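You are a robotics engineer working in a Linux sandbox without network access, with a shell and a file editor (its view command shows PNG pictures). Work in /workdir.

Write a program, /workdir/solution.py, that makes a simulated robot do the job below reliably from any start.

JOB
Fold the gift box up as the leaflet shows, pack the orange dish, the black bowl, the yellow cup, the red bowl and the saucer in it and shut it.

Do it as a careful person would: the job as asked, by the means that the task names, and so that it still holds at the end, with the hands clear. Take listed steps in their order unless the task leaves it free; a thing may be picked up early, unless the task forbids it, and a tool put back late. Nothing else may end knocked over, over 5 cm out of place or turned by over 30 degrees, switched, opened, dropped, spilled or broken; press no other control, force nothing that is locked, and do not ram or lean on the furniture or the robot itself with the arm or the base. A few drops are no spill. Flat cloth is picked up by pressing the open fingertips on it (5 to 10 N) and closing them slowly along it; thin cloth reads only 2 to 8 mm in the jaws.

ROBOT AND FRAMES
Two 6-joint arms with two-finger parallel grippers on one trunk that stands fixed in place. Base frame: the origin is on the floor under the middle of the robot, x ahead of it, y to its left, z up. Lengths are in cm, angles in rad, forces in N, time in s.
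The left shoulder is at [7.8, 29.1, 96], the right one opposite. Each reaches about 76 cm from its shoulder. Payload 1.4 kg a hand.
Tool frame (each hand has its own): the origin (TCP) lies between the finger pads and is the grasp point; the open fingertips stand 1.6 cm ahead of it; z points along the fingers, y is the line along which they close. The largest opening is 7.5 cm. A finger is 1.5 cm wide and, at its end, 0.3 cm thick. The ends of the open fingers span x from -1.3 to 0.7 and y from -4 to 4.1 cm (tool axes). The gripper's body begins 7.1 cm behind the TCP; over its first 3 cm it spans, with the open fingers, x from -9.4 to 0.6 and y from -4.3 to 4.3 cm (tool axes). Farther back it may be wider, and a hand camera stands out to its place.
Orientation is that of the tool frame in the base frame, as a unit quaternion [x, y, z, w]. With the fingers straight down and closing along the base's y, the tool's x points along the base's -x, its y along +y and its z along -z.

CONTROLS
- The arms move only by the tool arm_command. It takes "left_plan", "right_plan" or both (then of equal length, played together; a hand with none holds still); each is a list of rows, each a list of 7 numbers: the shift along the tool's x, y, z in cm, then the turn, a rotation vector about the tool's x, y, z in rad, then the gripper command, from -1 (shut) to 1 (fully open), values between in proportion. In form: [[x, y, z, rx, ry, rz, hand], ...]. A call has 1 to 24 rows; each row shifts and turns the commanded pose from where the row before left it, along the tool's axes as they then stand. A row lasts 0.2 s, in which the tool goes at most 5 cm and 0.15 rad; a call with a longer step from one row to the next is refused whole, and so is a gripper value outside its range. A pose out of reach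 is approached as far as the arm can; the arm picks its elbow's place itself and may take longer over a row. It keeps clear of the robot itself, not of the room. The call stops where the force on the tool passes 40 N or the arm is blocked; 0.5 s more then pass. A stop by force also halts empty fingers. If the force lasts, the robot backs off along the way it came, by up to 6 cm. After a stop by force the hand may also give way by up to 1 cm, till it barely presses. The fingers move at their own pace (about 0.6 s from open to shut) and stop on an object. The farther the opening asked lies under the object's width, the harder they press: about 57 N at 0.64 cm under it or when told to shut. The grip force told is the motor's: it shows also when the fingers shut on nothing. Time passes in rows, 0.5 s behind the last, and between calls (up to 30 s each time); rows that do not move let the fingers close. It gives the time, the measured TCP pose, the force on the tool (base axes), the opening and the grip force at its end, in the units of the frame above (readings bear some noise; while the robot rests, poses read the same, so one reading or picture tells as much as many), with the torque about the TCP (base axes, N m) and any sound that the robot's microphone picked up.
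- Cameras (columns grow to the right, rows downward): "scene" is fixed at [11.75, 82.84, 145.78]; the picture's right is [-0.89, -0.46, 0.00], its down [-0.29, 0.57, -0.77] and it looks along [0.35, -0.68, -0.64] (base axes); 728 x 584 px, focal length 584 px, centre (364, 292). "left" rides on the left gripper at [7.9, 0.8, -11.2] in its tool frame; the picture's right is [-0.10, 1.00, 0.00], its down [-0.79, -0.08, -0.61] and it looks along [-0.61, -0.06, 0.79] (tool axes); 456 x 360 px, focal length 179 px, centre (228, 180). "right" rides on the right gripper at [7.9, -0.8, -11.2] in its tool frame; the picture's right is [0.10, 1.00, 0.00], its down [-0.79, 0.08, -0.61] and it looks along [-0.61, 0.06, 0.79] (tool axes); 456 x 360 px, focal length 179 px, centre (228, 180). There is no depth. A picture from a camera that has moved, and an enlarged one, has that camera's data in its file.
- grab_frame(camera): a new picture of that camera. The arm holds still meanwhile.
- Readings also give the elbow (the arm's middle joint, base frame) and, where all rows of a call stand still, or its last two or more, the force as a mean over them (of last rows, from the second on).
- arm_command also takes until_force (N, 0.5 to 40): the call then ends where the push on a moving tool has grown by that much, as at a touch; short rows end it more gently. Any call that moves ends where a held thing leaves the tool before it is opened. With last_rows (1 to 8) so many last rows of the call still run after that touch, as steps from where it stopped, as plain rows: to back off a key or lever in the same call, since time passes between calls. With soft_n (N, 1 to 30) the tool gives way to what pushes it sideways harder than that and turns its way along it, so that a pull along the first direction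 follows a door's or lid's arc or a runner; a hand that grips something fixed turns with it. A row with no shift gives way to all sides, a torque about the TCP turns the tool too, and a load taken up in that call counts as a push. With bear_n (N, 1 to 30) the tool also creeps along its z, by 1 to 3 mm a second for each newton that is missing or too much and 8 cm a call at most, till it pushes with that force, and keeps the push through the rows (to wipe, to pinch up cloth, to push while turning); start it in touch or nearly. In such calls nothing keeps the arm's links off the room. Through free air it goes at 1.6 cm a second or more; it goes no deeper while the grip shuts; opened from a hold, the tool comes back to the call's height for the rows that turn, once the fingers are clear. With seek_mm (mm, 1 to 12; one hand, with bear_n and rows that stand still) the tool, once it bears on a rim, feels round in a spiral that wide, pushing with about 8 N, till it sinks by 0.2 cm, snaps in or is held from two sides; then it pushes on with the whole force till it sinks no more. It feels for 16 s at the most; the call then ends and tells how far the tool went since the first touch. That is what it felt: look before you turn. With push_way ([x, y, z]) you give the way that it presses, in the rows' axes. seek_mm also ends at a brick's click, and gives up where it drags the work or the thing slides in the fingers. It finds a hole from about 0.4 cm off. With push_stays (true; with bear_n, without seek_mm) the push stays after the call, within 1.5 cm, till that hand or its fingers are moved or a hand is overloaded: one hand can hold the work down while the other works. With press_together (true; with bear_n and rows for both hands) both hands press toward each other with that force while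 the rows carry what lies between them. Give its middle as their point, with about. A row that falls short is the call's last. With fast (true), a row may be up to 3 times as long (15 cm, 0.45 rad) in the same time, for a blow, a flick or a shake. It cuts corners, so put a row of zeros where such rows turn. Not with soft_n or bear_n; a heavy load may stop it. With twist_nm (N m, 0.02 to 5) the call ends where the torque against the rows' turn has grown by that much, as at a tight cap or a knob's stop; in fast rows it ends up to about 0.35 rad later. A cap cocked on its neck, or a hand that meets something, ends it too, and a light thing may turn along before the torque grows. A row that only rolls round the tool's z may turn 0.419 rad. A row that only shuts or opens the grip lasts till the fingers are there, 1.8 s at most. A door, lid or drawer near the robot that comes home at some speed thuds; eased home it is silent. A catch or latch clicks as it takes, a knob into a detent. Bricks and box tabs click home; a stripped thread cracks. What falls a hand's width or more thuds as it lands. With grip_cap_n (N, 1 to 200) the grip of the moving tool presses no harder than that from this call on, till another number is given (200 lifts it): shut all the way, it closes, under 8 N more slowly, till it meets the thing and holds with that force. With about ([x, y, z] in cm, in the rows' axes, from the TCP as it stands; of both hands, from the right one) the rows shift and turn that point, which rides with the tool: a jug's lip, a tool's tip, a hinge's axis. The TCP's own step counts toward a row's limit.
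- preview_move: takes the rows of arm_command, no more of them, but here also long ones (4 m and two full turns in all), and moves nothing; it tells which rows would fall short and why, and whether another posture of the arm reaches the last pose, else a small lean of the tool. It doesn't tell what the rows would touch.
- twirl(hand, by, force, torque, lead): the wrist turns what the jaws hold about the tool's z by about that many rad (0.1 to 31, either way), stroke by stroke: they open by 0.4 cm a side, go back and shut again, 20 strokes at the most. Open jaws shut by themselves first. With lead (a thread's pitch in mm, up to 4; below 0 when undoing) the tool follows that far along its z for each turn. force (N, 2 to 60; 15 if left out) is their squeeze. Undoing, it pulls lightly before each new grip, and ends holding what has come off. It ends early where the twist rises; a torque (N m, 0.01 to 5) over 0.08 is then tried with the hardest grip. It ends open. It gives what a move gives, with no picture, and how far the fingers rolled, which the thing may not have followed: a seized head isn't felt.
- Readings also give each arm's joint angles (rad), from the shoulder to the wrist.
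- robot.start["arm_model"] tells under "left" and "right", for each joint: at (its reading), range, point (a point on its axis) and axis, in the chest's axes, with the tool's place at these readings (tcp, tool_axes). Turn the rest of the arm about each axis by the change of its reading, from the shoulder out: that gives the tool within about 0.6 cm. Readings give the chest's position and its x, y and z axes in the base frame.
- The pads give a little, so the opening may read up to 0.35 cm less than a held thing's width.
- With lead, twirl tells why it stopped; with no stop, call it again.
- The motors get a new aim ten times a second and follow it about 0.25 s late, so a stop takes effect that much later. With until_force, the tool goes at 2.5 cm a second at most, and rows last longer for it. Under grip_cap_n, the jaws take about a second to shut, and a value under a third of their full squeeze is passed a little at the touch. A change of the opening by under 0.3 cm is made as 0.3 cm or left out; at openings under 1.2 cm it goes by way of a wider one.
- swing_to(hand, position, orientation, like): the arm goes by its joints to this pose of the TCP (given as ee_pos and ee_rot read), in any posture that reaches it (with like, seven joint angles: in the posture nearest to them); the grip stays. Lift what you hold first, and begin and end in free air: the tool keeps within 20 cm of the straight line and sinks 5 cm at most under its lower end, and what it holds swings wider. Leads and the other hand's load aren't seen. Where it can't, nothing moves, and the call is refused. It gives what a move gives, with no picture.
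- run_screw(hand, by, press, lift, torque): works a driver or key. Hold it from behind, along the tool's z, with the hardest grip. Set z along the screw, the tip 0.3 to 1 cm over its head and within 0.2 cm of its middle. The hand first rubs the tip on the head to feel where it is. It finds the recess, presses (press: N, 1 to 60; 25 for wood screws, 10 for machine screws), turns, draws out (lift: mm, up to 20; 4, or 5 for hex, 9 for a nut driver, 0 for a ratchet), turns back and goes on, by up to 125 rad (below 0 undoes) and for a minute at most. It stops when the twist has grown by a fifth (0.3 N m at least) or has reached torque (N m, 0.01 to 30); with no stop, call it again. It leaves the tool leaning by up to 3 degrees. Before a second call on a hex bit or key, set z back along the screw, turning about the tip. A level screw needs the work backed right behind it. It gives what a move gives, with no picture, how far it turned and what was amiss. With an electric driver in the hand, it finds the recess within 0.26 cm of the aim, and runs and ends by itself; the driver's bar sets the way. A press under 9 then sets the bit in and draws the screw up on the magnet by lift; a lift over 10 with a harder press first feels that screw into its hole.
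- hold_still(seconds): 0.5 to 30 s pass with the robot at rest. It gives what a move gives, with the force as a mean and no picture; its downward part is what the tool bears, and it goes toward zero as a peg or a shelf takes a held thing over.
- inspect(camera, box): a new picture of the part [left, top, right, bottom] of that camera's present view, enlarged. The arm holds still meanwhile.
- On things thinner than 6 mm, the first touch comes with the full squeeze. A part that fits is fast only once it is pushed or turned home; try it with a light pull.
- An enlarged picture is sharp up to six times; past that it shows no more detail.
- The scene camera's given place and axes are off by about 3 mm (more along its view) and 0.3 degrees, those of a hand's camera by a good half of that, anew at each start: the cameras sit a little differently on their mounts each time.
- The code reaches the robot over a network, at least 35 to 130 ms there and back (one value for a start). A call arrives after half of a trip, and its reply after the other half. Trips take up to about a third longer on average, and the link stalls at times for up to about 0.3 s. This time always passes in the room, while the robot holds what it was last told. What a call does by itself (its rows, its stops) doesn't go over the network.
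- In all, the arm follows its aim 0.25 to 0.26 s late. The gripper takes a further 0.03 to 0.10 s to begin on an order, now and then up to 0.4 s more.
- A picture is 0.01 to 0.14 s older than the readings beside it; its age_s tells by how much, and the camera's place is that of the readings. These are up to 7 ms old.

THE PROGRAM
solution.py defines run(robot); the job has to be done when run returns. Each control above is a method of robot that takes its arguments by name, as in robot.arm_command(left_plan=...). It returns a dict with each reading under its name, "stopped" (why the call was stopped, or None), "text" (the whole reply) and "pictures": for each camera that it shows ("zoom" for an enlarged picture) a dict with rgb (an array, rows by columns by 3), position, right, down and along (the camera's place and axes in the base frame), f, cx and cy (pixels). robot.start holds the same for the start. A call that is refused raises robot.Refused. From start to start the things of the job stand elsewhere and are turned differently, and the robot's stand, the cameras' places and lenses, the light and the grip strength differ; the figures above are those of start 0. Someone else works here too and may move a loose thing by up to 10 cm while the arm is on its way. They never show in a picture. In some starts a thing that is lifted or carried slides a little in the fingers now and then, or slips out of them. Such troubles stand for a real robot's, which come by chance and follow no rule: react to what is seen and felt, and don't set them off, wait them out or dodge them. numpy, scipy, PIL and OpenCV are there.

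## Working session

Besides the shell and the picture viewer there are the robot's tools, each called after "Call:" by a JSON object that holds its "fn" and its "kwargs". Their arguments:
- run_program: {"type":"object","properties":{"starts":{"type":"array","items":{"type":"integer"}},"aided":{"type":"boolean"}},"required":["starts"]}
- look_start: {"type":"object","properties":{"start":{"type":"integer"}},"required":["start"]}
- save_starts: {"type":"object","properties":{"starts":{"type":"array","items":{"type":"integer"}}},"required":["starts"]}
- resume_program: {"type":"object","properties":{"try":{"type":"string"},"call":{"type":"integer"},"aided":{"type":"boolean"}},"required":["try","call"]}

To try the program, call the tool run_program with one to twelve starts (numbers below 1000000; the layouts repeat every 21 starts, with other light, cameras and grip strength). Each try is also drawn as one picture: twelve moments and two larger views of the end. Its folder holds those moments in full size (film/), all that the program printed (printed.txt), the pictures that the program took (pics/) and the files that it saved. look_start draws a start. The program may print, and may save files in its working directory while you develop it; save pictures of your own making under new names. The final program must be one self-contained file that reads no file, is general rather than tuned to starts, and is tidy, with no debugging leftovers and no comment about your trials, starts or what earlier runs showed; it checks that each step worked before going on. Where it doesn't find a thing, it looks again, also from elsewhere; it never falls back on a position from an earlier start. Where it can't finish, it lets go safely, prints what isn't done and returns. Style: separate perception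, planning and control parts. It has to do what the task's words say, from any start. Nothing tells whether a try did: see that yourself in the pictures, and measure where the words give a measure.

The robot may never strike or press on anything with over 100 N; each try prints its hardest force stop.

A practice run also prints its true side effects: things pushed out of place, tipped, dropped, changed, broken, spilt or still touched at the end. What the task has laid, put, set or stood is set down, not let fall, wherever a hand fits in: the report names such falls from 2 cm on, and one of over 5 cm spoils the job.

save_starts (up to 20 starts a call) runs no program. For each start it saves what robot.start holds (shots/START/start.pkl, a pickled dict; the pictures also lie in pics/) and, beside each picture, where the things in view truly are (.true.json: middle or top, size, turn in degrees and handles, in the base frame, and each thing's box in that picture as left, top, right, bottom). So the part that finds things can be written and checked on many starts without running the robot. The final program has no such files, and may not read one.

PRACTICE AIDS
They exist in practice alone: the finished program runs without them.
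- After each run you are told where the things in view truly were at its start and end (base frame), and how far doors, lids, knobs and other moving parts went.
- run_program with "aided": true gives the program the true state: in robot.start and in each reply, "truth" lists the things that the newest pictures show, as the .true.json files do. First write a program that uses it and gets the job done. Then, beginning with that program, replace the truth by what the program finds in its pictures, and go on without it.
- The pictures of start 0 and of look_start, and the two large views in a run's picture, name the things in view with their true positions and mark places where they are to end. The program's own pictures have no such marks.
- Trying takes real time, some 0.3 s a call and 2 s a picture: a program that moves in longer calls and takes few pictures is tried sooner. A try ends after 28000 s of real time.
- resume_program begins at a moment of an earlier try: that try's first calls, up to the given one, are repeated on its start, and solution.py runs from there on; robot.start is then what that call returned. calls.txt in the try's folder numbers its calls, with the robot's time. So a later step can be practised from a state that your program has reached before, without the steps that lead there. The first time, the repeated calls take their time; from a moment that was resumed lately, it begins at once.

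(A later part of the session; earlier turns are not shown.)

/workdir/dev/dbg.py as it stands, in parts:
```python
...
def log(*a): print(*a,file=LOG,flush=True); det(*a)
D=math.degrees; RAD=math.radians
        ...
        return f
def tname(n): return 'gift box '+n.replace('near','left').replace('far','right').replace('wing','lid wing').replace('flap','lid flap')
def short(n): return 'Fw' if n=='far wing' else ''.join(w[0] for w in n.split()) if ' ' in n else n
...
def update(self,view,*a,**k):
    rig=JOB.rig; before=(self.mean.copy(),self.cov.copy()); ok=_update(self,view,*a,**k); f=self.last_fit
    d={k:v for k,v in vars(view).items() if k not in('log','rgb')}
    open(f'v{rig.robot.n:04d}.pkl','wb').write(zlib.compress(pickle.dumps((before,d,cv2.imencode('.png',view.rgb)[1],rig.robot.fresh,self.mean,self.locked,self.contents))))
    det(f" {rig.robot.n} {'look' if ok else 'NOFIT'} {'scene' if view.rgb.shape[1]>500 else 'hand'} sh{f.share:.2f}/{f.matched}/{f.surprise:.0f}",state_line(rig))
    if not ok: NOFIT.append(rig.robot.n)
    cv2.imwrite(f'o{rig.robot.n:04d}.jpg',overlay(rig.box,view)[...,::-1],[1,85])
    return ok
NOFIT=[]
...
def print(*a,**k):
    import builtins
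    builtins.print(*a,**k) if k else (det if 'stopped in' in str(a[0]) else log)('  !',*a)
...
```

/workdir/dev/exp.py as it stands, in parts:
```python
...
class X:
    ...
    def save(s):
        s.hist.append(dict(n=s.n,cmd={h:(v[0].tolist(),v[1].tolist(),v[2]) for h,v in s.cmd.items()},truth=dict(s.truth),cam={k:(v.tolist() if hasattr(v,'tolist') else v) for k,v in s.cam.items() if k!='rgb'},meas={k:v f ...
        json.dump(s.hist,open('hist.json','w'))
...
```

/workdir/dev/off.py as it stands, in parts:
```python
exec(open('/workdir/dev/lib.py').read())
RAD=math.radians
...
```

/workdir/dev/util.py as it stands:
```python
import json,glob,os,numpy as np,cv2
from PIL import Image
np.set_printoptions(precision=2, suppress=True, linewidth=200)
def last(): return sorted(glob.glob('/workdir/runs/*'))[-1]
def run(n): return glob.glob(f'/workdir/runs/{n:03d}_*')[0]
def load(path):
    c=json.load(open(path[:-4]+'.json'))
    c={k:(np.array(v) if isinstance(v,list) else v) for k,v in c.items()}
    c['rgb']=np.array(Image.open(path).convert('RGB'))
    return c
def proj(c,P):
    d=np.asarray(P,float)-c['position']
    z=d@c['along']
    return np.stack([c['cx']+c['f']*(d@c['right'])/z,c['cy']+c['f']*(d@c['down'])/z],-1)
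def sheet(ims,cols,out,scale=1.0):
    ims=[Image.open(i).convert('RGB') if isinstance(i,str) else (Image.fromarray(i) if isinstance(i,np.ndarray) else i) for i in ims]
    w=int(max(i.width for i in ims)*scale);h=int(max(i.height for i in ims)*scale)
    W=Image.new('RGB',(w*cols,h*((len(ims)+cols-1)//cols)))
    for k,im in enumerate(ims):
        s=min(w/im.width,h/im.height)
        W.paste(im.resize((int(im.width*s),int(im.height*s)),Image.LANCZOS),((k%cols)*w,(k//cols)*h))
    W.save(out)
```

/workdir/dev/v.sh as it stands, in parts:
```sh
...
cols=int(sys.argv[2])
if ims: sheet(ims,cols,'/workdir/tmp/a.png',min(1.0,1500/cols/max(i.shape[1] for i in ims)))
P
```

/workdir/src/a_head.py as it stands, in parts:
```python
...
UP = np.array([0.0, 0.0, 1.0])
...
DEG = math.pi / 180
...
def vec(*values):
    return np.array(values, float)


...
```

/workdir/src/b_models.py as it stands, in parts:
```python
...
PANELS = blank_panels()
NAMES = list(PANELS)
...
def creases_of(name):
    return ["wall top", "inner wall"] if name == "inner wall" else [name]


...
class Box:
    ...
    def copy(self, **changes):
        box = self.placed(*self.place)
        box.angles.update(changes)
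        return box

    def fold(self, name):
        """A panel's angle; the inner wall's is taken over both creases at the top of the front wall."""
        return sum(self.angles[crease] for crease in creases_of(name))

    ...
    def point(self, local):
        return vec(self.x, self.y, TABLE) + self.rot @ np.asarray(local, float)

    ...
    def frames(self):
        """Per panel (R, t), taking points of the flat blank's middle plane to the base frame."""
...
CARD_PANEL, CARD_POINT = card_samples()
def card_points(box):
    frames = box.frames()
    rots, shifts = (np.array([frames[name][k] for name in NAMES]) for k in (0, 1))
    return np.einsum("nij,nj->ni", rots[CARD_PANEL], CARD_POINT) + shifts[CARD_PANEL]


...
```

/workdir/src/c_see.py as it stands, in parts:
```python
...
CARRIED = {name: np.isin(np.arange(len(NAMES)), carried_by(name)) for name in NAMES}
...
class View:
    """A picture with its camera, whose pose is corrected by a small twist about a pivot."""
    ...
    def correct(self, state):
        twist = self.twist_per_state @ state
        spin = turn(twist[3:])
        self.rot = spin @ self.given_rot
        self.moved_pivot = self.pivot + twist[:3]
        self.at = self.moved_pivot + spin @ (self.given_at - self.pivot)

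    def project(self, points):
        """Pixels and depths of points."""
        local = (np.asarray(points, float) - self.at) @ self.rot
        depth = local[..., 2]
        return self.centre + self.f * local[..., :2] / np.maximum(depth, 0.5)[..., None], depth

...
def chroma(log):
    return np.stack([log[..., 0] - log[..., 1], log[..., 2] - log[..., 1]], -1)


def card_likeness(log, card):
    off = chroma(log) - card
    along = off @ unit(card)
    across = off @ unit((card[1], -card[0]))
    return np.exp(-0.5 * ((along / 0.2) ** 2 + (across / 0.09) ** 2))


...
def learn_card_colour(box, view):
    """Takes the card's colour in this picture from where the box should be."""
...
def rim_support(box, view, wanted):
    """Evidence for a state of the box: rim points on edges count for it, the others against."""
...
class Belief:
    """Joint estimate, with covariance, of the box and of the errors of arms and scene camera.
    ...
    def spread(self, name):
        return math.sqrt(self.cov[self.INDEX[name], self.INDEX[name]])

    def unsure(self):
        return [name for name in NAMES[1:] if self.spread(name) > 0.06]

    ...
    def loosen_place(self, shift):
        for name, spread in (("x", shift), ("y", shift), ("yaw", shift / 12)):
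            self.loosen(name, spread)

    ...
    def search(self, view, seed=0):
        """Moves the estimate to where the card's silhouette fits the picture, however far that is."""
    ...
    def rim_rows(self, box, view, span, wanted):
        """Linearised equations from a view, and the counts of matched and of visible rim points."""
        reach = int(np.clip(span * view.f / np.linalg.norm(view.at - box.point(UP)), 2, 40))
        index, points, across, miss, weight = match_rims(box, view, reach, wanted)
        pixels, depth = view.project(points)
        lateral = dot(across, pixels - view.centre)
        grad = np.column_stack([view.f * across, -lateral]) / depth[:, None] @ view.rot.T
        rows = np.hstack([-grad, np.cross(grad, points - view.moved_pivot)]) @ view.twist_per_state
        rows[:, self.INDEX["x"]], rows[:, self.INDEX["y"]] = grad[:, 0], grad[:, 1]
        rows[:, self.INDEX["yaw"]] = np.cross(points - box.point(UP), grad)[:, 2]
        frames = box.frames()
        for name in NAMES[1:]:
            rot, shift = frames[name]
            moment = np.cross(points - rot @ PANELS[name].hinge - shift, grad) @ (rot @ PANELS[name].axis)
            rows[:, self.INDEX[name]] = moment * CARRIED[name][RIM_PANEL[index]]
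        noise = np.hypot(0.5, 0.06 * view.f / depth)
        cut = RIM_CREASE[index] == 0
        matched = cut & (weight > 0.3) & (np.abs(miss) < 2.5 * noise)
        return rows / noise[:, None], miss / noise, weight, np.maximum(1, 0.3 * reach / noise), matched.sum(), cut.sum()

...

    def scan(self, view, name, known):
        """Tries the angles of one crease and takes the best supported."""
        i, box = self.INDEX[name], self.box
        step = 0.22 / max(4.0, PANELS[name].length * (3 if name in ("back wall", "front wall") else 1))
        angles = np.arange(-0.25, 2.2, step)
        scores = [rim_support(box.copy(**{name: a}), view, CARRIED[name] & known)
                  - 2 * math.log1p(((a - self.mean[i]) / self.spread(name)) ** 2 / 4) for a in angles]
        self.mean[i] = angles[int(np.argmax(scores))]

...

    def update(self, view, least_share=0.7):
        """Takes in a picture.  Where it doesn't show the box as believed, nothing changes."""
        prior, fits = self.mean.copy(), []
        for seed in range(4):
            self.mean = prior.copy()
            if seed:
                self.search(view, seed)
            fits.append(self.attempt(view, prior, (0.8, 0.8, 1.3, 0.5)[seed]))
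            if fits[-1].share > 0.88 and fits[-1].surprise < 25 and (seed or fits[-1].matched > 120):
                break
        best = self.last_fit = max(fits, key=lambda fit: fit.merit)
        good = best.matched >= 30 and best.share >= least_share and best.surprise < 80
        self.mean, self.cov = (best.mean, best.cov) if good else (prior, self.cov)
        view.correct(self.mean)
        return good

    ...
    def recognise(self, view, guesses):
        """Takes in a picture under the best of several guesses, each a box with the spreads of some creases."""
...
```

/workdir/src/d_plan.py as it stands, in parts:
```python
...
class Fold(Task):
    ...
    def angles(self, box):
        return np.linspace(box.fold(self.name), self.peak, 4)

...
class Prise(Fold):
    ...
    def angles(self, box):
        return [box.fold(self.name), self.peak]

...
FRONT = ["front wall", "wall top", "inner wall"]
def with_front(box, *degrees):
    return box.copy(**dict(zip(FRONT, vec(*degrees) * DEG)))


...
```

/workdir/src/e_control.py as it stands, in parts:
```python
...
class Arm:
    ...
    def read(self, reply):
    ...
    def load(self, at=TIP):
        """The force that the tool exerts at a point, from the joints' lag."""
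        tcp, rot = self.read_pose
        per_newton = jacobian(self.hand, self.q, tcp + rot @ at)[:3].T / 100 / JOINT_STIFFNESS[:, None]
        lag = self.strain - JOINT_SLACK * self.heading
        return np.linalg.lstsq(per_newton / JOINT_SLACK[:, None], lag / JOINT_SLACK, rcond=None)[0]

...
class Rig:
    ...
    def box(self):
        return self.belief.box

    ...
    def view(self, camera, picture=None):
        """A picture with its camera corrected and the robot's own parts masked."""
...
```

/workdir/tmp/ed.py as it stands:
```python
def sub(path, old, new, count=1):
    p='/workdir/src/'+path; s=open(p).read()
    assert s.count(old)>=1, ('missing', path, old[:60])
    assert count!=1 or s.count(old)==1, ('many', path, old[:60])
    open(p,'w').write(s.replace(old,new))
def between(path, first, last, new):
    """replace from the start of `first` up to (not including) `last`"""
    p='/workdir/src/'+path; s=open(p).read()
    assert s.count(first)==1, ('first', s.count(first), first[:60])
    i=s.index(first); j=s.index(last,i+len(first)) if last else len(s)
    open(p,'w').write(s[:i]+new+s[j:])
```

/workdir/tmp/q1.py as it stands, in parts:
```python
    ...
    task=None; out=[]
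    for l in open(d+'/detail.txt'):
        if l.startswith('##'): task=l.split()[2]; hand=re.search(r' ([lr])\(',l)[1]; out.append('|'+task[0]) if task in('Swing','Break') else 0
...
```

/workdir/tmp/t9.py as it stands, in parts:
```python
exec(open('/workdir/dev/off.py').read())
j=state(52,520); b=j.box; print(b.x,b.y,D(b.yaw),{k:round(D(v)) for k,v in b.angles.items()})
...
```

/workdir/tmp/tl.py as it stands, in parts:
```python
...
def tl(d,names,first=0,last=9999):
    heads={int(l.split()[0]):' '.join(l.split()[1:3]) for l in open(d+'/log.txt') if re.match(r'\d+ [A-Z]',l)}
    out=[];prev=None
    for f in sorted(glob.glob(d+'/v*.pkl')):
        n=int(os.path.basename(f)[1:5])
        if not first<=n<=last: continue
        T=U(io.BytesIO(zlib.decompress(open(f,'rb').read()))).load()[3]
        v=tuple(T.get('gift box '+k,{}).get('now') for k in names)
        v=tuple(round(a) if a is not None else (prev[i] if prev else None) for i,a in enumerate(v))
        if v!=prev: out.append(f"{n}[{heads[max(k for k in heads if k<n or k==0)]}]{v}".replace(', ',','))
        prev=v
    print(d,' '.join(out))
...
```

```bash
cd /workdir; awk '/^class Belief/{exit} {print}' src/c_see.py | sed -n '1,400p' | grep -v '^$'
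```

```text
# ======================================================================================
# Perception: the box, and the errors of arms and cameras
# ======================================================================================
def rim_samples(spacing=0.6):
    """Points on the panels' rims: panel, place, outward normal, and the crease they lie on."""
    rows = []
    loops = [(name, panel.outline, 1) for name, panel in PANELS.items()]
    loops += [("floor", np.array(slot), -1) for slot in SLOTS]
    for name, outline, sense in loops:
        for a, b in zip(outline, np.roll(outline, -1, 0)):
            length = np.linalg.norm(b - a)
            count = int(length / spacing)
            normal = vec(b[1] - a[1], a[0] - b[0]) / length
            if inside(outline, ((a + b) / 2 + 0.02 * normal)[None])[0] == (sense > 0):
                normal = -normal
            for i in range(count):
                point = a + (b - a) * (i + 0.5) / count
                beyond = (point + 0.05 * normal)[None]
                crease = 0
                for other, panel in PANELS.items():
                    if other != name and sense > 0 and inside(panel.outline, beyond)[0]:
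                        crease = max(NAMES.index(other), NAMES.index(name))
                rows.append((NAMES.index(name), *point, 0, *normal, 0, crease))
    rows = np.array(rows)
    return rows[:, 0].astype(int), rows[:, 1:4], rows[:, 4:7], rows[:, 7].astype(int)
RIM_PANEL, RIM_POINT, RIM_NORMAL, RIM_CREASE = rim_samples()
def carried_by(name):
    """Indices of a panel and of all that hang on it."""
    group = [name]
    for other, panel in PANELS.items():
        if panel.parent in group:
            group.append(other)
    return [NAMES.index(n) for n in group]
CARRIED = {name: np.isin(np.arange(len(NAMES)), carried_by(name)) for name in NAMES}
CARD_CHROMA = vec(0.27, -0.38)      # log(R / G) and log(B / G) of brown card in white light
class View:
    """A picture with its camera, whose pose is corrected by a small twist about a pivot."""
    def __init__(self, picture, pivot, twist_per_state):
        self.rgb = np.asarray(picture["rgb"])
        self.log = np.log(cv2.GaussianBlur(self.rgb.astype(np.float32), (0, 0), 0.7) + 6)
        self.given_at = np.array(picture["position"], float)
        self.given_rot = axes(picture["along"], picture["right"])
        self.f = float(picture["f"])
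        self.centre = vec(picture["cx"], picture["cy"]) - 0.5
        self.pivot = pivot
        self.twist_per_state = twist_per_state
        self.hidden = np.zeros(self.rgb.shape[:2], np.uint8)
        self.card = CARD_CHROMA
    def correct(self, state):
        twist = self.twist_per_state @ state
        spin = turn(twist[3:])
        self.rot = spin @ self.given_rot
        self.moved_pivot = self.pivot + twist[:3]
        self.at = self.moved_pivot + spin @ (self.given_at - self.pivot)
    def project(self, points):
        """Pixels and depths of points."""
        local = (np.asarray(points, float) - self.at) @ self.rot
        depth = local[..., 2]
        return self.centre + self.f * local[..., :2] / np.maximum(depth, 0.5)[..., None], depth
    def on_level(self, pixels, height):
        """Where the rays of pixels meet a level plane."""
        flat = (np.asarray(pixels, float) - self.centre) / self.f
        rays = np.concatenate([flat, np.ones_like(flat[..., :1])], -1) @ self.rot.T
        return self.at + rays * ((height - self.at[2]) / np.minimum(rays[..., 2:], -1e-3))
    def hide(self, hull, grow):
        """Marks what a convex body covers."""
        pixels, depth = self.project(hull)
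        if depth.min() > 1.0:
            outline = cv2.convexHull(np.clip(pixels, -5000, 5000).astype(np.int32))
            cv2.fillConvexPoly(self.hidden, outline, 1)
            cv2.polylines(self.hidden, [outline], True, 1, max(1, int(2 * grow * self.f / depth.mean())))
    def shows(self, points, border=3):
        pixels, depth = self.project(points)
        height, width = self.hidden.shape
        column, row = np.round(pixels).astype(int).T
        within = ((depth > 3) & (column >= border) & (column < width - border)
                  & (row >= border) & (row < height - border))
        return within & (self.hidden[row.clip(0, height - 1), column.clip(0, width - 1)] == 0)
    def sample(self, image, pixels):
        pixels = pixels.astype(np.float32)
        return cv2.remap(image, pixels[..., 0], pixels[..., 1], cv2.INTER_LINEAR,
                         borderMode=cv2.BORDER_REPLICATE)
def chroma(log):
    return np.stack([log[..., 0] - log[..., 1], log[..., 2] - log[..., 1]], -1)
def card_likeness(log, card):
    off = chroma(log) - card
    along = off @ unit(card)
    across = off @ unit((card[1], -card[0]))
    return np.exp(-0.5 * ((along / 0.2) ** 2 + (across / 0.09) ** 2))
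def rough_card_likeness(log):
    """The same for card under any light."""
    off = chroma(log) - CARD_CHROMA
    along, across = off @ unit(CARD_CHROMA), off @ unit((CARD_CHROMA[1], -CARD_CHROMA[0]))
    return np.exp(-0.5 * ((along / 0.2) ** 2 + (across / 0.11) ** 2))
def visible_rims(box, view, wanted=None):
    """The rim points on the faces that the camera sees: index, place and normal in the picture."""
    frames = box.frames()
    rots = np.array([frames[n][0] for n in NAMES])
    shifts = np.array([frames[n][1] for n in NAMES])
    folded = np.array([True] + [abs(box.angles[n]) > 0.6 for n in NAMES[1:]])
    keep = folded[RIM_CREASE] if wanted is None else folded[RIM_CREASE] & wanted[RIM_PANEL]
    index = np.flatnonzero(keep)
    rot = rots[RIM_PANEL[index]]
    points = np.einsum("nij,nj->ni", rot, RIM_POINT[index]) + shifts[RIM_PANEL[index]]
    normals = np.einsum("nij,nj->ni", rot, RIM_NORMAL[index])
    sight = view.at - points
    facing = np.einsum("ni,ni->n", sight, rot[:, :, 2]) / np.linalg.norm(sight, axis=1)
    points = points + np.sign(facing)[:, None] * rot[:, :, 2] * CARD / 2
    concave = (RIM_CREASE[index] > 0) & (facing > 0)
    points = points - concave[:, None] * normals * CARD / 2
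    good = view.shows(points) & (np.abs(facing) > 0.1)
    for k, name in enumerate(NAMES):
        eye = (view.at - shifts[k]) @ rots[k]
        spot = (points - 0.1 * normals - shifts[k]) @ rots[k]
        behind = good & (spot[:, 2] * np.sign(eye[2]) < -0.05) & (RIM_PANEL[index] != k)
        if behind.any():
            part = (spot[behind, 2] / (spot[behind, 2] - eye[2]))[:, None]
            good[behind] = ~inside(PANELS[name].outline, (spot[behind] * (1 - part) + eye * part)[:, :2])
    index, points, normals, rot = index[good], points[good], normals[good], rot[good]
    pixels = view.project(points)[0]
    along = view.project(points + 0.1 * np.cross(rot[:, :, 2], normals))[0] - pixels
    across = np.stack([along[:, 1], -along[:, 0]], 1) / (np.linalg.norm(along, axis=1)[:, None] + 1e-9)
    outward = view.project(points + 0.1 * normals)[0] - pixels
    across *= np.sign(np.einsum("ni,ni->n", across, outward))[:, None]
    return index, points, pixels, across
def edge_strength(view, pixels, across, reach):
    """How much each place on the normals looks like the end of a card face, within +-reach px."""
    steps = np.arange(-reach - 3, reach + 4)
    line = pixels[:, None] + steps[None, :, None] * across[:, None]
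    along = np.stack([across[:, 1], -across[:, 0]], 1)[:, None]
    log = sum(view.sample(view.log, line + k * along) for k in (-1.5, 0, 1.5)) / 3
    step = log[:, 4:-2] - log[:, 2:-4]
    contrast = np.abs(step.mean(2)) + np.linalg.norm(chroma(step), axis=2)
    strength = card_likeness(log[:, :-6], view.card) * contrast / (contrast + 0.25)
    return strength * (view.sample(view.hidden, line[:, 3:-3]) == 0)
def learn_card_colour(box, view):
    """Takes the card's colour in this picture from where the box should be."""
    _, _, pixels, across = visible_rims(box, view)
    if len(pixels) > 10:
        log = view.sample(view.log, pixels[:, None] - across[:, None] * vec(4, 9, 15)[:, None])
        log = log.reshape(-1, 3)
        colours = chroma(log)[np.linalg.norm(chroma(log) - CARD_CHROMA, axis=1) < 0.28]
        if len(colours) > 20:
            view.card = np.median(colours, 0)
def match_rims(box, view, reach, wanted=None):
    """Pairs rim points with edges in the picture: index, point, normal, miss (px) and weight."""
    index, points, pixels, across = visible_rims(box, view, wanted)
    if len(index) == 0:
        return index, points, across, np.zeros(0), np.zeros(0)
    strength = edge_strength(view, pixels, across, reach + 1)
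    middle = strength[:, 1:-1]
    peaks = middle * (middle >= strength[:, :-2]) * (middle >= strength[:, 2:])
    offsets = np.arange(-reach, reach + 1)
    best = (peaks * np.exp(-0.5 * (offsets / reach) ** 2)).argmax(1)
    rows = np.arange(len(index))
    low, top, high = (strength[rows, best + k] for k in range(3))
    miss = offsets[best] + np.clip(0.5 * (high - low) / (2 * top - low - high + 1e-6), -0.5, 0.5)
    weight = np.clip((peaks[rows, best] - 0.12) / 0.3, 0, 1) * np.where(RIM_CREASE[index] > 0, 0.3, 1)
    return index, points, across, miss, weight
def rim_support(box, view, wanted):
    """Evidence for a state of the box: rim points on edges count for it, the others against."""
    index, _, pixels, across = visible_rims(box, view, wanted)
    if len(index) == 0:
        return 0.0
    reach = int(np.clip(round(0.15 * view.f / np.linalg.norm(view.at - box.point(UP))), 1, 8))
    strength = edge_strength(view, pixels, across, reach).max(1)
    return float(((np.minimum(strength, 0.6) - 0.2) * np.where(RIM_CREASE[index], 0.3, 1)).sum())
def silhouette_points(box, view):
    """Points that should look like card (+1), and points of the table round it that shouldn't (-1)."""
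    card = card_points(box)[::4]
    grid = np.array(list(itertools.product(np.arange(-19, 19.1, 1.5), np.arange(-25, 40, 1.5), [0])))
    table = grid @ box.rot.T + box.point((0, 0, 0))
    table = table[cKDTree(card[:, :2]).query(table[:, :2])[0] < 5]
    free = np.ones(len(table), bool)
    for name, (rot, shift) in box.frames().items():
        eye, spot = (view.at - shift) @ rot, (table - shift) @ rot
        part = (spot[:, 2] / (spot[:, 2] - eye[2]))[:, None]
        free &= ~inside(PANELS[name].outline, (spot * (1 - part) + eye * part)[:, :2])
    return np.vstack([card, table[free]]), np.repeat([1.0, -1.0], [len(card), free.sum()])
def silhouette_scores(box, view, points, signs, likeness, changes):
    """How well the card's silhouette fits, for many twists of the camera with shifts of the box."""
    spins = Rotation.from_rotvec(changes[:, 3:6]).as_matrix()
    yaws = Rotation.from_rotvec(changes[:, 8:9] * UP).as_matrix()
    middle = box.point((0, 0, 0))
    centres = middle + changes[:, 6:9] * vec(1, 1, 0) - view.moved_pivot - changes[:, :3]
    moved = ((points - middle) @ yaws.swapaxes(1, 2) + centres[:, None]) @ spins + view.moved_pivot
    pixels, depth = view.project(moved)
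    values = cv2.remap(likeness, *pixels.astype(np.float32).transpose(2, 0, 1), cv2.INTER_NEAREST) * (depth > 3)
    return (values * signs + 0.5 * (values == 0)).sum(1)
class Fit:
    """An estimate from one picture, with the rim points that agree and its distance from the prior."""
    def __init__(self, mean, cov, matched, visible, surprise):
        self.mean, self.cov, self.matched, self.surprise = mean, cov, matched, surprise
        self.share = matched / (visible + 3)
        self.merit = matched - 2 * (visible - matched) - surprise
```

```bash
cd /workdir; ls runs/076_start6/o04[0-3]*.jpg runs/076_start12/o0[36][0-4]*.jpg | tr '\n' ' ' | sed 's/runs\/076_start//g'; python3 - <<'P'
import sys; sys.path.insert(0,'/workdir/dev')
from util import *
fs=['076_start6/o0403','076_start6/o0417','076_start6/o0434','076_start12/o0305','076_start12/o0628','076_start5/o0307']
ims=[]
import os
for f in fs:
    if os.path.exists('runs/'+f+'.jpg'):
        im=np.array(Image.open('runs/'+f+'.jpg').convert('RGB')); cv2.putText(im,f[9:],(5,40),0,1.3,(255,255,0),3); ims.append(im)
sheet(ims,3,'/workdir/tmp/a.png',0.55)
P
```

```text
12/o0305.jpg 12/o0308.jpg 12/o0313.jpg 12/o0316.jpg 12/o0322.jpg 12/o0325.jpg 12/o0329.jpg 12/o0331.jpg 12/o0336.jpg 12/o0344.jpg 12/o0347.jpg 12/o0603.jpg 12/o0605.jpg 12/o0613.jpg 12/o0615.jpg 12/o0620.jpg 12/o0628.jpg 12/o0630.jpg 12/o0634.jpg 12/o0641.jpg 12/o0643.jpg 12/o0647.jpg 6/o0400.jpg 6/o0403.jpg 6/o0416.jpg 6/o0417.jpg 6/o0419.jpg 6/o0424.jpg 6/o0434.jpg 6/o0437.jpg 
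```

View /workdir/tmp/a.png

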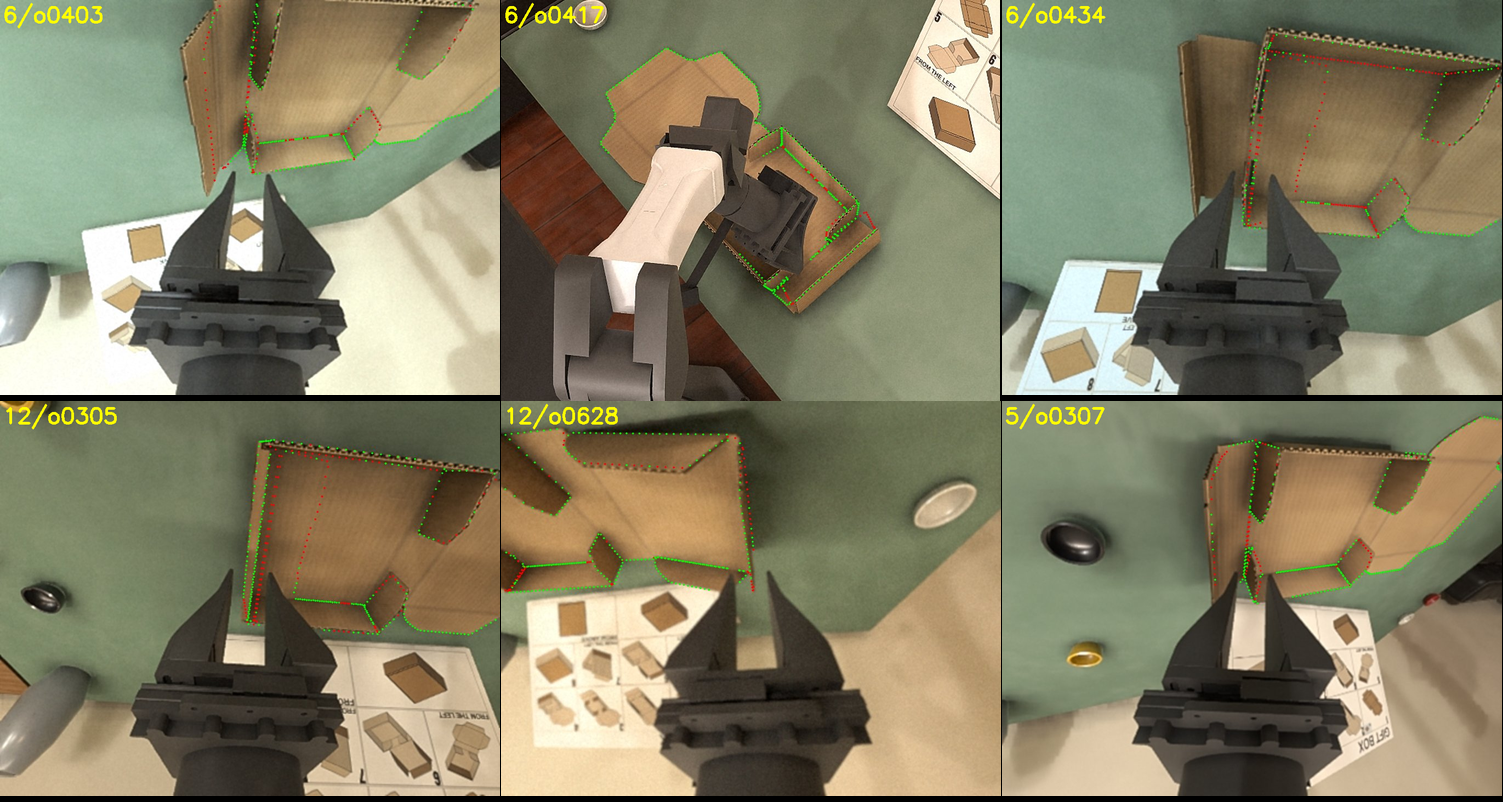

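```bash
cd /workdir; cat dev/off.py dev/lib.py | head -60; python3 - <<'P'
import glob,numpy as np
from PIL import Image
ims=[np.array(Image.open(sorted(glob.glob(f'/workdir/shots/{s}/pics/*scene.png'))[0]).convert('RGB').resize((182,146))) for s in range(0,40,2)]
Image.fromarray(np.vstack([np.hstack(ims[i:i+7]+[ims[0]*0]*(7-len(ims[i:i+7]))) for i in range(0,20,7)])).save('/workdir/tmp/a.png')
P
```

```text
exec(open('/workdir/dev/lib.py').read())
RAD=math.radians
def st(b,**k):
    for n,v in k.items():
        for name in NAMES:
            if (''.join(w[0] for w in name.split()) if ' ' in name else name)==n: b=b.folded(name,RAD(v))
    return b
def sty(w): return w and (w.hand,[x if isinstance(x,str) else round(float(x),2) for x in w.style if np.ndim(x)==0],w.holder and (np.round(w.holder.style[0],1),np.degrees(w.holder.style[1]).round(),round(D(w.holder.style[2]))))
def fmap(pl,op,b,places):
    best={h:np.full(len(places.rows),-9.) for h in HANDS}
    for w in pl.ways(op,b):
        m=pl.way_margin(w,places); ok=np.flatnonzero(m>np.maximum(0,best[w.hand]))
        if len(ok):
            sub=Places(places.rows[ok])
            for g in w.goals:
                for q in sub.postures(w.hand,g): m[ok]=np.minimum(m[ok],platform_margin(arm_balls(w.hand,q,g.opening)))
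        best[w.hand]=np.maximum(best[w.hand],m)
    return best
XS=np.arange(32,55,3); YS=np.arange(12,-25,-4); YAWS=(-30,-15,0,15,30)
def showmaps(pl,ops):
    places=Places([(x,y,RAD(a)) for x in XS for a in YAWS for y in YS])
    maps=[]
    for op,b in ops:
        m=fmap(pl,op,b,places); maps.append((f'{type(op).__name__} {op.name} {D(op.peak):.0f}',m))
    return maps
def pr(tag,l,r=None):
    print(tag)
    ch=np.where(l>.3,np.where(r>.3,'B','L'),np.where(r>.3,'R',np.where(np.maximum(l,r)>0,'+','.'))) if r is not None else l
    for x,row in zip(XS,ch.reshape(len(XS),len(YAWS),-1)): print(x,' '.join(''.join(c) for c in row))
import types,zlib
_m=sys.modules.setdefault('sol',types.ModuleType('sol'))
for _k,_v in list(globals().items()):
    if isinstance(_v,type): setattr(_m,_k,_v)
def state(run,n): return pickle.loads(zlib.decompress(open(glob.glob(f'/workdir/runs/{run:03d}_*/s{n}.pkl')[0],'rb').read()))[2]
DN=['orange dish','black bowl','yellow cup','red bowl','saucer']
def firsts():
    out=pickle.load(open('/workdir/tmp/first.pkl','rb'))
    for views,b,oks in out.values():
        for v in views: v.log=np.log(cv2.GaussianBlur(v.rgb.astype(np.float32), (0, 0), 0.7) + 6)
    return out
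import glob,json,pickle,sys,time
for f in sorted(glob.glob('/workdir/src/[a-y]_*.py')): exec(compile(open(f).read(),f,'exec'))
from PIL import Image
sys.path.insert(0,'/workdir/dev')
from util import sheet,last,run as rundir,load
np.set_printoptions(precision=2, suppress=True, linewidth=200)
D=math.degrees
def overlay(box,view,z=1.5):
    im=cv2.resize(view.rgb,None,fx=z,fy=z,interpolation=cv2.INTER_CUBIC).copy()
    h=cv2.resize(view.hidden,None,fx=z,fy=z,interpolation=cv2.INTER_NEAREST)
    im[h>0]=im[h>0]*0.6+vec(0,0,70)
    index,points,across,miss,w=match_rims(box,view,3)
    for p,m,ww in zip(view.project(points)[0],miss,w):
        cv2.circle(im,tuple(((p+.5)*z*4).astype(int).tolist()),5,(0,255,0) if ww>.2 and abs(m)<1.5 else (255,0,0),-1,cv2.LINE_AA,2)
    return im
class R0:
    def __init__(s,n):
        s.start=pickle.load(open(f'/workdir/shots/{n}/start.pkl','rb'))
        s.truth={t['name']:t for c in('left','right','scene') for t in (lambda j:j if isinstance(j,list) else j['things'])(json.load(open(f'/workdir/shots/{n}/pics/000_{c}.true.json')))}
```

View /workdir/tmp/a.png

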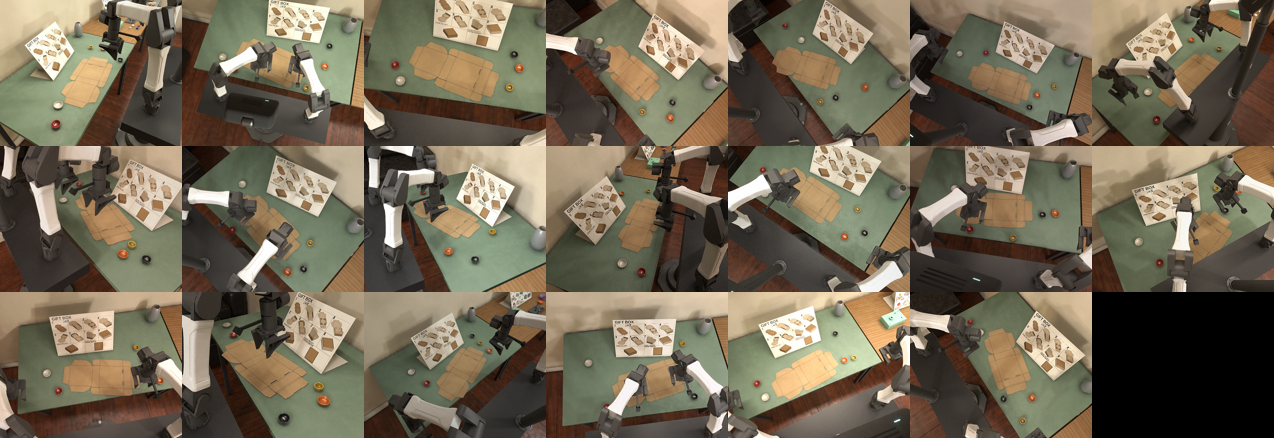

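```bash
cd /workdir; cat > dev/vb.py <<'E'
exec(open('/workdir/dev/off.py').read())
import re,os
def tname(n): return 'gift box '+n.replace('near','left').replace('far','right').replace('wing','lid wing').replace('flap','lid flap')
def loadv(f):
    before,d,png,T,mean,locked,contents=pickle.loads(zlib.decompress(open(f,'rb').read()))
    v=View.__new__(View); vars(v).update(d); v.rgb=cv2.imdecode(png,1); v.log=np.log(cv2.GaussianBlur(v.rgb.astype(np.float32),(0,0),0.7)+6)
    b=Belief(); b.mean,b.cov=before[0].copy(),before[1].copy(); b.locked,b.contents=locked,contents
    return b,v,{n:T[tname(n)]['now'] for n in NAMES[1:] if tname(n) in T},mean,T
def index(d):
    """n -> (task kind, ok, line)"""
    out={};kind='';head=0
    for l in open(d+'/detail.txt'):
        if l.startswith('##'): kind=l.split()[2]; head=int(l.split()[1]); moved=False
        if re.match(r'\s+\d+ [lr] at',l): last=int(l.split()[0])
        m=re.match(r' (\d+) (look|NOFIT) (\w+)',l)
        if m: out.setdefault(int(m[1]),[kind,False,m[3],head]); out[int(m[1])][1]|=m[2]=='look'
    return out
E
cat > tmp/s1.py <<'E'
exec(open('/workdir/dev/vb.py').read())
def misfit(box,view,slack=0.4):
    mask=np.zeros(view.hidden.shape,np.uint8)
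    for name,(rot,shift) in box.frames().items():
        o=PANELS[name].outline
        cv2.fillPoly(mask,[view.project(o@rot[:,:2].T+shift)[0].round().astype(np.int32)],1)
    scale=view.f/np.linalg.norm(view.at-box.point(UP))
    out=cv2.distanceTransform(1-mask,cv2.DIST_L2,3)/scale; ins=cv2.distanceTransform(mask,cv2.DIST_L2,3)/scale
    card=card_likeness(view.log,view.card)>0.4; table=chroma(view.log)[...,0]<view.card[0]-0.33; free=view.hidden==0
    return (card&free&(out>slack)&(out<2.5)).sum()/scale**2,(table&free&(ins>slack)).sum()/scale**2
rows=[]
for d in sorted(glob.glob('/workdir/runs/076_*')):
    for n,(kind,ok,cam,head) in index(d).items():
        if not ok or n%2: continue
        b,v,T,mean,_=loadv(f'{d}/v{n:04d}.pkl')
        if np.array_equal(b.mean,mean): continue
        b.mean=mean; v.correct(mean); box=b.box
        err=[abs(T[k]-D(box.angles[k])) for k in T if k not in('wall top','inner wall') and 'ear' not in k]
        rows.append((d[-7:],n,kind,cam,max(err,default=0),*misfit(box,v)))
pickle.dump(rows,open('/workdir/tmp/s1.pkl','wb'))
for cam in('hand','scene'):
  for lo,hi in((0,6),(6,15),(15,200)):
    r=np.array([x[5:] for x in rows if x[3]==cam and lo<=x[4]<hi])
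    if len(r): print(cam,lo,len(r),'stray',np.percentile(r[:,0],[5,25,50,75,90,97,100]).round(),'missing',np.percentile(r[:,1],[5,50,90,97,100]).round())
print([(x[0][5:],x[1],x[2],round(x[5]),round(x[6])) for x in sorted(rows,key=lambda x:-x[5]-x[6]) if x[4]<6][:12])
E
OMP_NUM_THREADS=1 python3 tmp/s1.py
```

```text
hand 0 426 stray [ 0.  0.  2.  5. 16. 36. 83.] missing [0. 0. 0. 0. 3.]
hand 6 8 stray [ 0.  0.  4. 11. 15. 16. 17.] missing [0. 0. 0. 0. 0.]
hand 15 33 stray [ 3. 26. 36. 46. 53. 59. 59.] missing [ 0.  0.  3.  6. 44.]
scene 0 25 stray [ 0.  0.  1.  2.  5. 18. 21.] missing [0. 0. 0. 0. 0.]
scene 6 1 stray [1. 1. 1. 1. 1. 1. 1.] missing [0. 0. 0. 0. 0.]
scene 15 11 stray [ 1.  3. 21. 25. 26. 27. 27.] missing [0. 0. 0. 1. 1.]
[('12', 740, 'Pack', 83, 0), ('t6', 684, 'Drag', 70, 0), ('t6', 568, 'Drag', 65, 0), ('t6', 526, 'Drag', 62, 0), ('t6', 534, 'Drag', 60, 0), ('t6', 692, 'Drag', 60, 0), ('t6', 594, 'Drag', 57, 0), ('t6', 500, 'Drag', 53, 0), ('t5', 356, 'Drag', 44, 0), ('14', 80, 'Prise', 39, 0), ('t0', 680, 'Pack', 39, 0), ('14', 70, 'Prise', 38, 0)]
```

```bash
cd /workdir; cat > tmp/e2.py <<'E'
from ed import *
sub('c_see.py','''def rim_support(box, view, wanted):
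    """Evidence for a state of the box: rim points on edges count for it, the others against."""''','''def rim_support(box, view, wanted, slack):
    """Evidence for a state of the box: rim points within a slack of edges count for it, the others against."""''')
sub('c_see.py','''    reach = int(np.clip(round(0.15 * view.f / np.linalg.norm(view.at - box.point(UP))), 1, 8))
''','''    reach = int(np.clip(round(slack * view.scale(box)), 1, 8))
''')
sub('c_see.py','''        reach = int(np.clip(span * view.f / np.linalg.norm(view.at - box.point(UP)), 2, 40))''','''        reach = int(np.clip(span * view.scale(box), 2, 40))''')
sub('c_see.py','''    def on_level(self''','''    def scale(self, box):
        """Pixels to the centimetre at the box."""
        return self.f / np.linalg.norm(self.at - box.point(UP))

    def on_level(self''')
sub('c_see.py','''def silhouette_points(box, view):''','''def card_or_table(view):
    """For each pixel 1 where it shows card, -1 where it shows the green table, and else 0."""
    table = chroma(view.log)[..., 0] < view.card[0] - 0.33
    return ((card_likeness(view.log, view.card) > 0.4).astype(np.float32) - table) * (view.hidden == 0)


def silhouette(box, view):
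    mask = np.zeros(view.hidden.shape, np.uint8)
    for name, (rot, shift) in box.frames().items():
        cv2.fillPoly(mask, [view.project(PANELS[name].outline @ rot[:, :2].T + shift)[0].round().astype(np.int32)], 1)
    return mask


def misfit_area(box, view):
    """The square centimetres of card seen clearly beside the box's silhouette, and of table seen within it."""
    mask, kinds, scale = silhouette(box, view), card_or_table(view), view.scale(box)
    beside, within = (cv2.distanceTransform(part, cv2.DIST_L2, 3) / scale for part in (1 - mask, mask))
    return (((kinds > 0) & (beside > 0.4) & (beside < 3)).sum() + ((kinds < 0) & (within > 0.4)).sum()) / scale ** 2


def silhouette_points(box, view):''')
between('c_see.py','''    def scan(self''','''    def update(self''','''    def scan(self, view, names, known):
        """Tries the angles of one crease, or of two in a row, and takes the best supported."""
        box, kinds, gap = self.box, card_or_table(view), 0.25 * len(names)
        grids = [np.arange(-0.1, 1.65 if name == "front wall" else 2.2,
                           gap / max(4.0, PANELS[name].length * {"back wall": 3, "front wall": 1.7}.get(name, 1)))
                 for name in names]
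        shapes = [box.copy(**dict(zip(names, angles))) for angles in itertools.product(*grids)]
        scores = np.array([0.5 * cv2.sumElems(kinds * silhouette(shape, view))[0] / view.scale(box) ** 2
                           - sum(2 * math.log1p(((shape.angles[name] - box.angles[name]) / self.spread(name)) ** 2 / 4)
                                 for name in names) for shape in shapes])
        best = max(np.argsort(-scores)[:130],
                   key=lambda k: scores[k] + rim_support(shapes[k], view, CARRIED[names[0]] & known, 0.6 * gap))
        for name in names:
            self.mean[self.INDEX[name]] = shapes[best].angles[name]

    def attempt(self, view, prior, span, tried):
        """Fits the panels whose angles are known, then finds the others, unless that fit has been tried before."""
        unsure = self.unsure()

        def known():
            return ~np.any([CARRIED[name] for name in unsure] + [np.zeros(len(NAMES), bool)], 0)

        view.correct(self.mean)
        learn_card_colour(self.box, view)
        fit = self.fit(view, prior, span, known())
        marks = view.project(card_points(self.box)[CARD_PANEL == 0])[0]
        if any(np.abs(marks - other).mean() < 0.1 * view.scale(self.box) for other in tried):
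            return None
        tried.append(marks)
        if unsure:
            while unsure:
                names = [unsure.pop(0)]
                if names == ["front wall"] and "inner wall" in unsure:
                    names.append(unsure.pop(unsure.index("inner wall")))
                self.scan(view, names, known())
            fit = self.fit(view, prior, 0.5)
        fit.merit -= 2 * misfit_area(self.box, view)
        return fit

''')
between('c_see.py','''        prior, fits = self.mean.copy(), []''','''        best = self.last_fit''','''        prior, fits, tried = self.mean.copy(), [], []
        for seed, span in enumerate((0.8, 0.8, 1.3, 0.5)):
            self.mean = prior.copy()
            if seed:
                self.search(view, seed)
            if fit := self.attempt(view, prior, span, tried):
                fits.append(fit)
                if fit.share > 0.88 and fit.surprise < 25 and (seed or fit.matched > 120):
                    break
''')
sub('c_see.py','''        return math.sqrt(self.cov[self.INDEX[name], self.INDEX[name]])
''','''        index = [self.INDEX[crease] for crease in creases_of(name)]
        return math.sqrt(self.cov[np.ix_(index, index)].sum())
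''')
sub('c_see.py','''        return [name for name in NAMES[1:] if self.spread(name) > 0.06]''','''        return [name for name in NAMES[1:] if name != "wall top" and self.spread(name) > 0.06]''')
E
cd tmp; python3 e2.py; cd ..; cat > tmp/s2.py <<'E'
exec(open('/workdir/dev/vb.py').read())
k=int(sys.argv[1]); rows=[]; cases=[]
for d in sorted(glob.glob('/workdir/runs/07[56]_*')):
    seen=Counter()
    for n,(kind,ok,cam,head) in index(d).items():
        if kind in('Raise','Break','Tuck','Seat'): cases.append((d,n,kind,cam))
t0=time.time(); seen=Counter()
for d,n,kind,cam in cases[k::2]:
    b,v,T,mean,_=loadv(f'{d}/v{n:04d}.pkl')
    if not all(x in T for x in FRONT) or T['front wall']<5 or b.locked: continue
    key=(d,cam,round(T['front wall']/10),round(T['inner wall']/15)); seen[key]+=1
    if seen[key]>2: continue
    gs=[(90,78,101,3,3,3),(50,25,35,10,8,20)]
    guesses=[(with_front(b.box,*g[:3]),dict(zip(FRONT,vec(*g[3:])*DEG))) for g in gs]
    b.loosen_place(.3); ok=b.recognise(v,guesses); box=b.box; tf=T['wall top']+T['inner wall']
    rows.append((d[15:].replace('_start','/')[4:],n,cam[0],ok,round(T['front wall']),round(T['wall top']),round(tf),round(D(box.fold('front wall'))-T['front wall']),round(D(box.fold('inner wall'))-tf),round(D(b.spread('front wall'))),round(b.last_fit.share,2),round(b.last_fit.surprise)))
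pickle.dump(rows,open(f'/workdir/tmp/s2_{k}.pkl','wb')); print(len(rows),time.time()-t0)
E
cat > tmp/s2r.py <<'E'
import pickle,numpy as np
rows=sum((pickle.load(open(f'/workdir/tmp/s2_{k}.pkl','rb')) for k in(0,1)),[])
for cam in'hs':
    r=[x for x in rows if x[2]==cam]; ok=[x for x in r if x[3]]
    print(cam,len(r),'ok',len(ok),'fw err',np.percentile([abs(x[7]) for x in ok],[50,75,90,100]),'total err',np.percentile([abs(x[7]+x[8]) for x in ok],[50,75,90,100]))
print('bad',*[' '.join(map(str,x[:3]+x[4:]))+';' for x in rows if x[3] and (abs(x[7])>7 or abs(x[7]+x[8])>12)])
print('nofit',*[' '.join(map(str,x[:3]+x[4:7]+x[10:]))+';' for x in rows if not x[3]])
E
export OMP_NUM_THREADS=1; (python3 tmp/s2.py 0 & python3 tmp/s2.py 1; wait); python3 tmp/s2r.py
```

```text
64 162.71957755088806
65 172.38281512260437
h 109 ok 104 fw err [ 2.   3.  31.9 79. ] total err [  3.    9.   87.2 190. ]
s 20 ok 19 fw err [ 3.  16.  73.4 77. ] total err [ 11.   64.5 171.  180. ]
bad  319 h 46 59 67 -2 15 1 0.88 3; 2 291 h 44 59 69 46 114 2 0.97 2; 2 429 h 52 53 115 -3 -17 1 0.79 4;  340 s 79 33 119 -27 -50 9 0.88 3;  416 h 21 2 71 67 108 1 0.93 20;  419 h 21 2 71 69 108 2 0.92 3;  434 h 13 1 84 20 -28 5 0.9 5;  486 h 13 0 76 79 111 1 0.7 7;  548 s 13 0 76 77 103 3 0.87 1;  588 s 16 0 76 3 -16 2 0.8 10;  661 h 15 1 84 76 101 1 0.73 3; 0 412 h 44 49 66 46 115 2 0.91 2; 1 337 h 48 57 67 42 114 2 0.89 5;  417 h 46 55 70 -1 19 1 0.89 6;  429 h 52 55 79 38 104 2 0.9 2;  315 h 46 59 67 43 114 2 0.92 4; 2 295 h 44 59 69 -2 22 1 0.89 3; 8 388 h 13 4 89 13 -19 4 0.92 7;  339 h 52 36 105 37 79 2 0.9 2;  547 s 85 39 135 5 47 2 0.71 6;  322 h 36 2 61 53 121 2 0.89 3;  341 s 79 33 119 -26 -51 9 0.88 0;  539 s 17 0 76 73 102 3 0.84 0;  622 s 13 0 76 3 -17 2 0.73 11;  662 s 15 1 84 75 95 3 0.86 1;  265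 h 46 55 70 -2 20 1 0.89 2;
nofit 8 405 s 12 3 84 0.44 1;  546 h 85 39 135 0.31 5;  548 h 85 39 135 0.29 2; 0 429 h 90 72 179 0.54 16;  339 h 79 33 119 0.48 19;  513 h 13 0 76 0.54 14;
```

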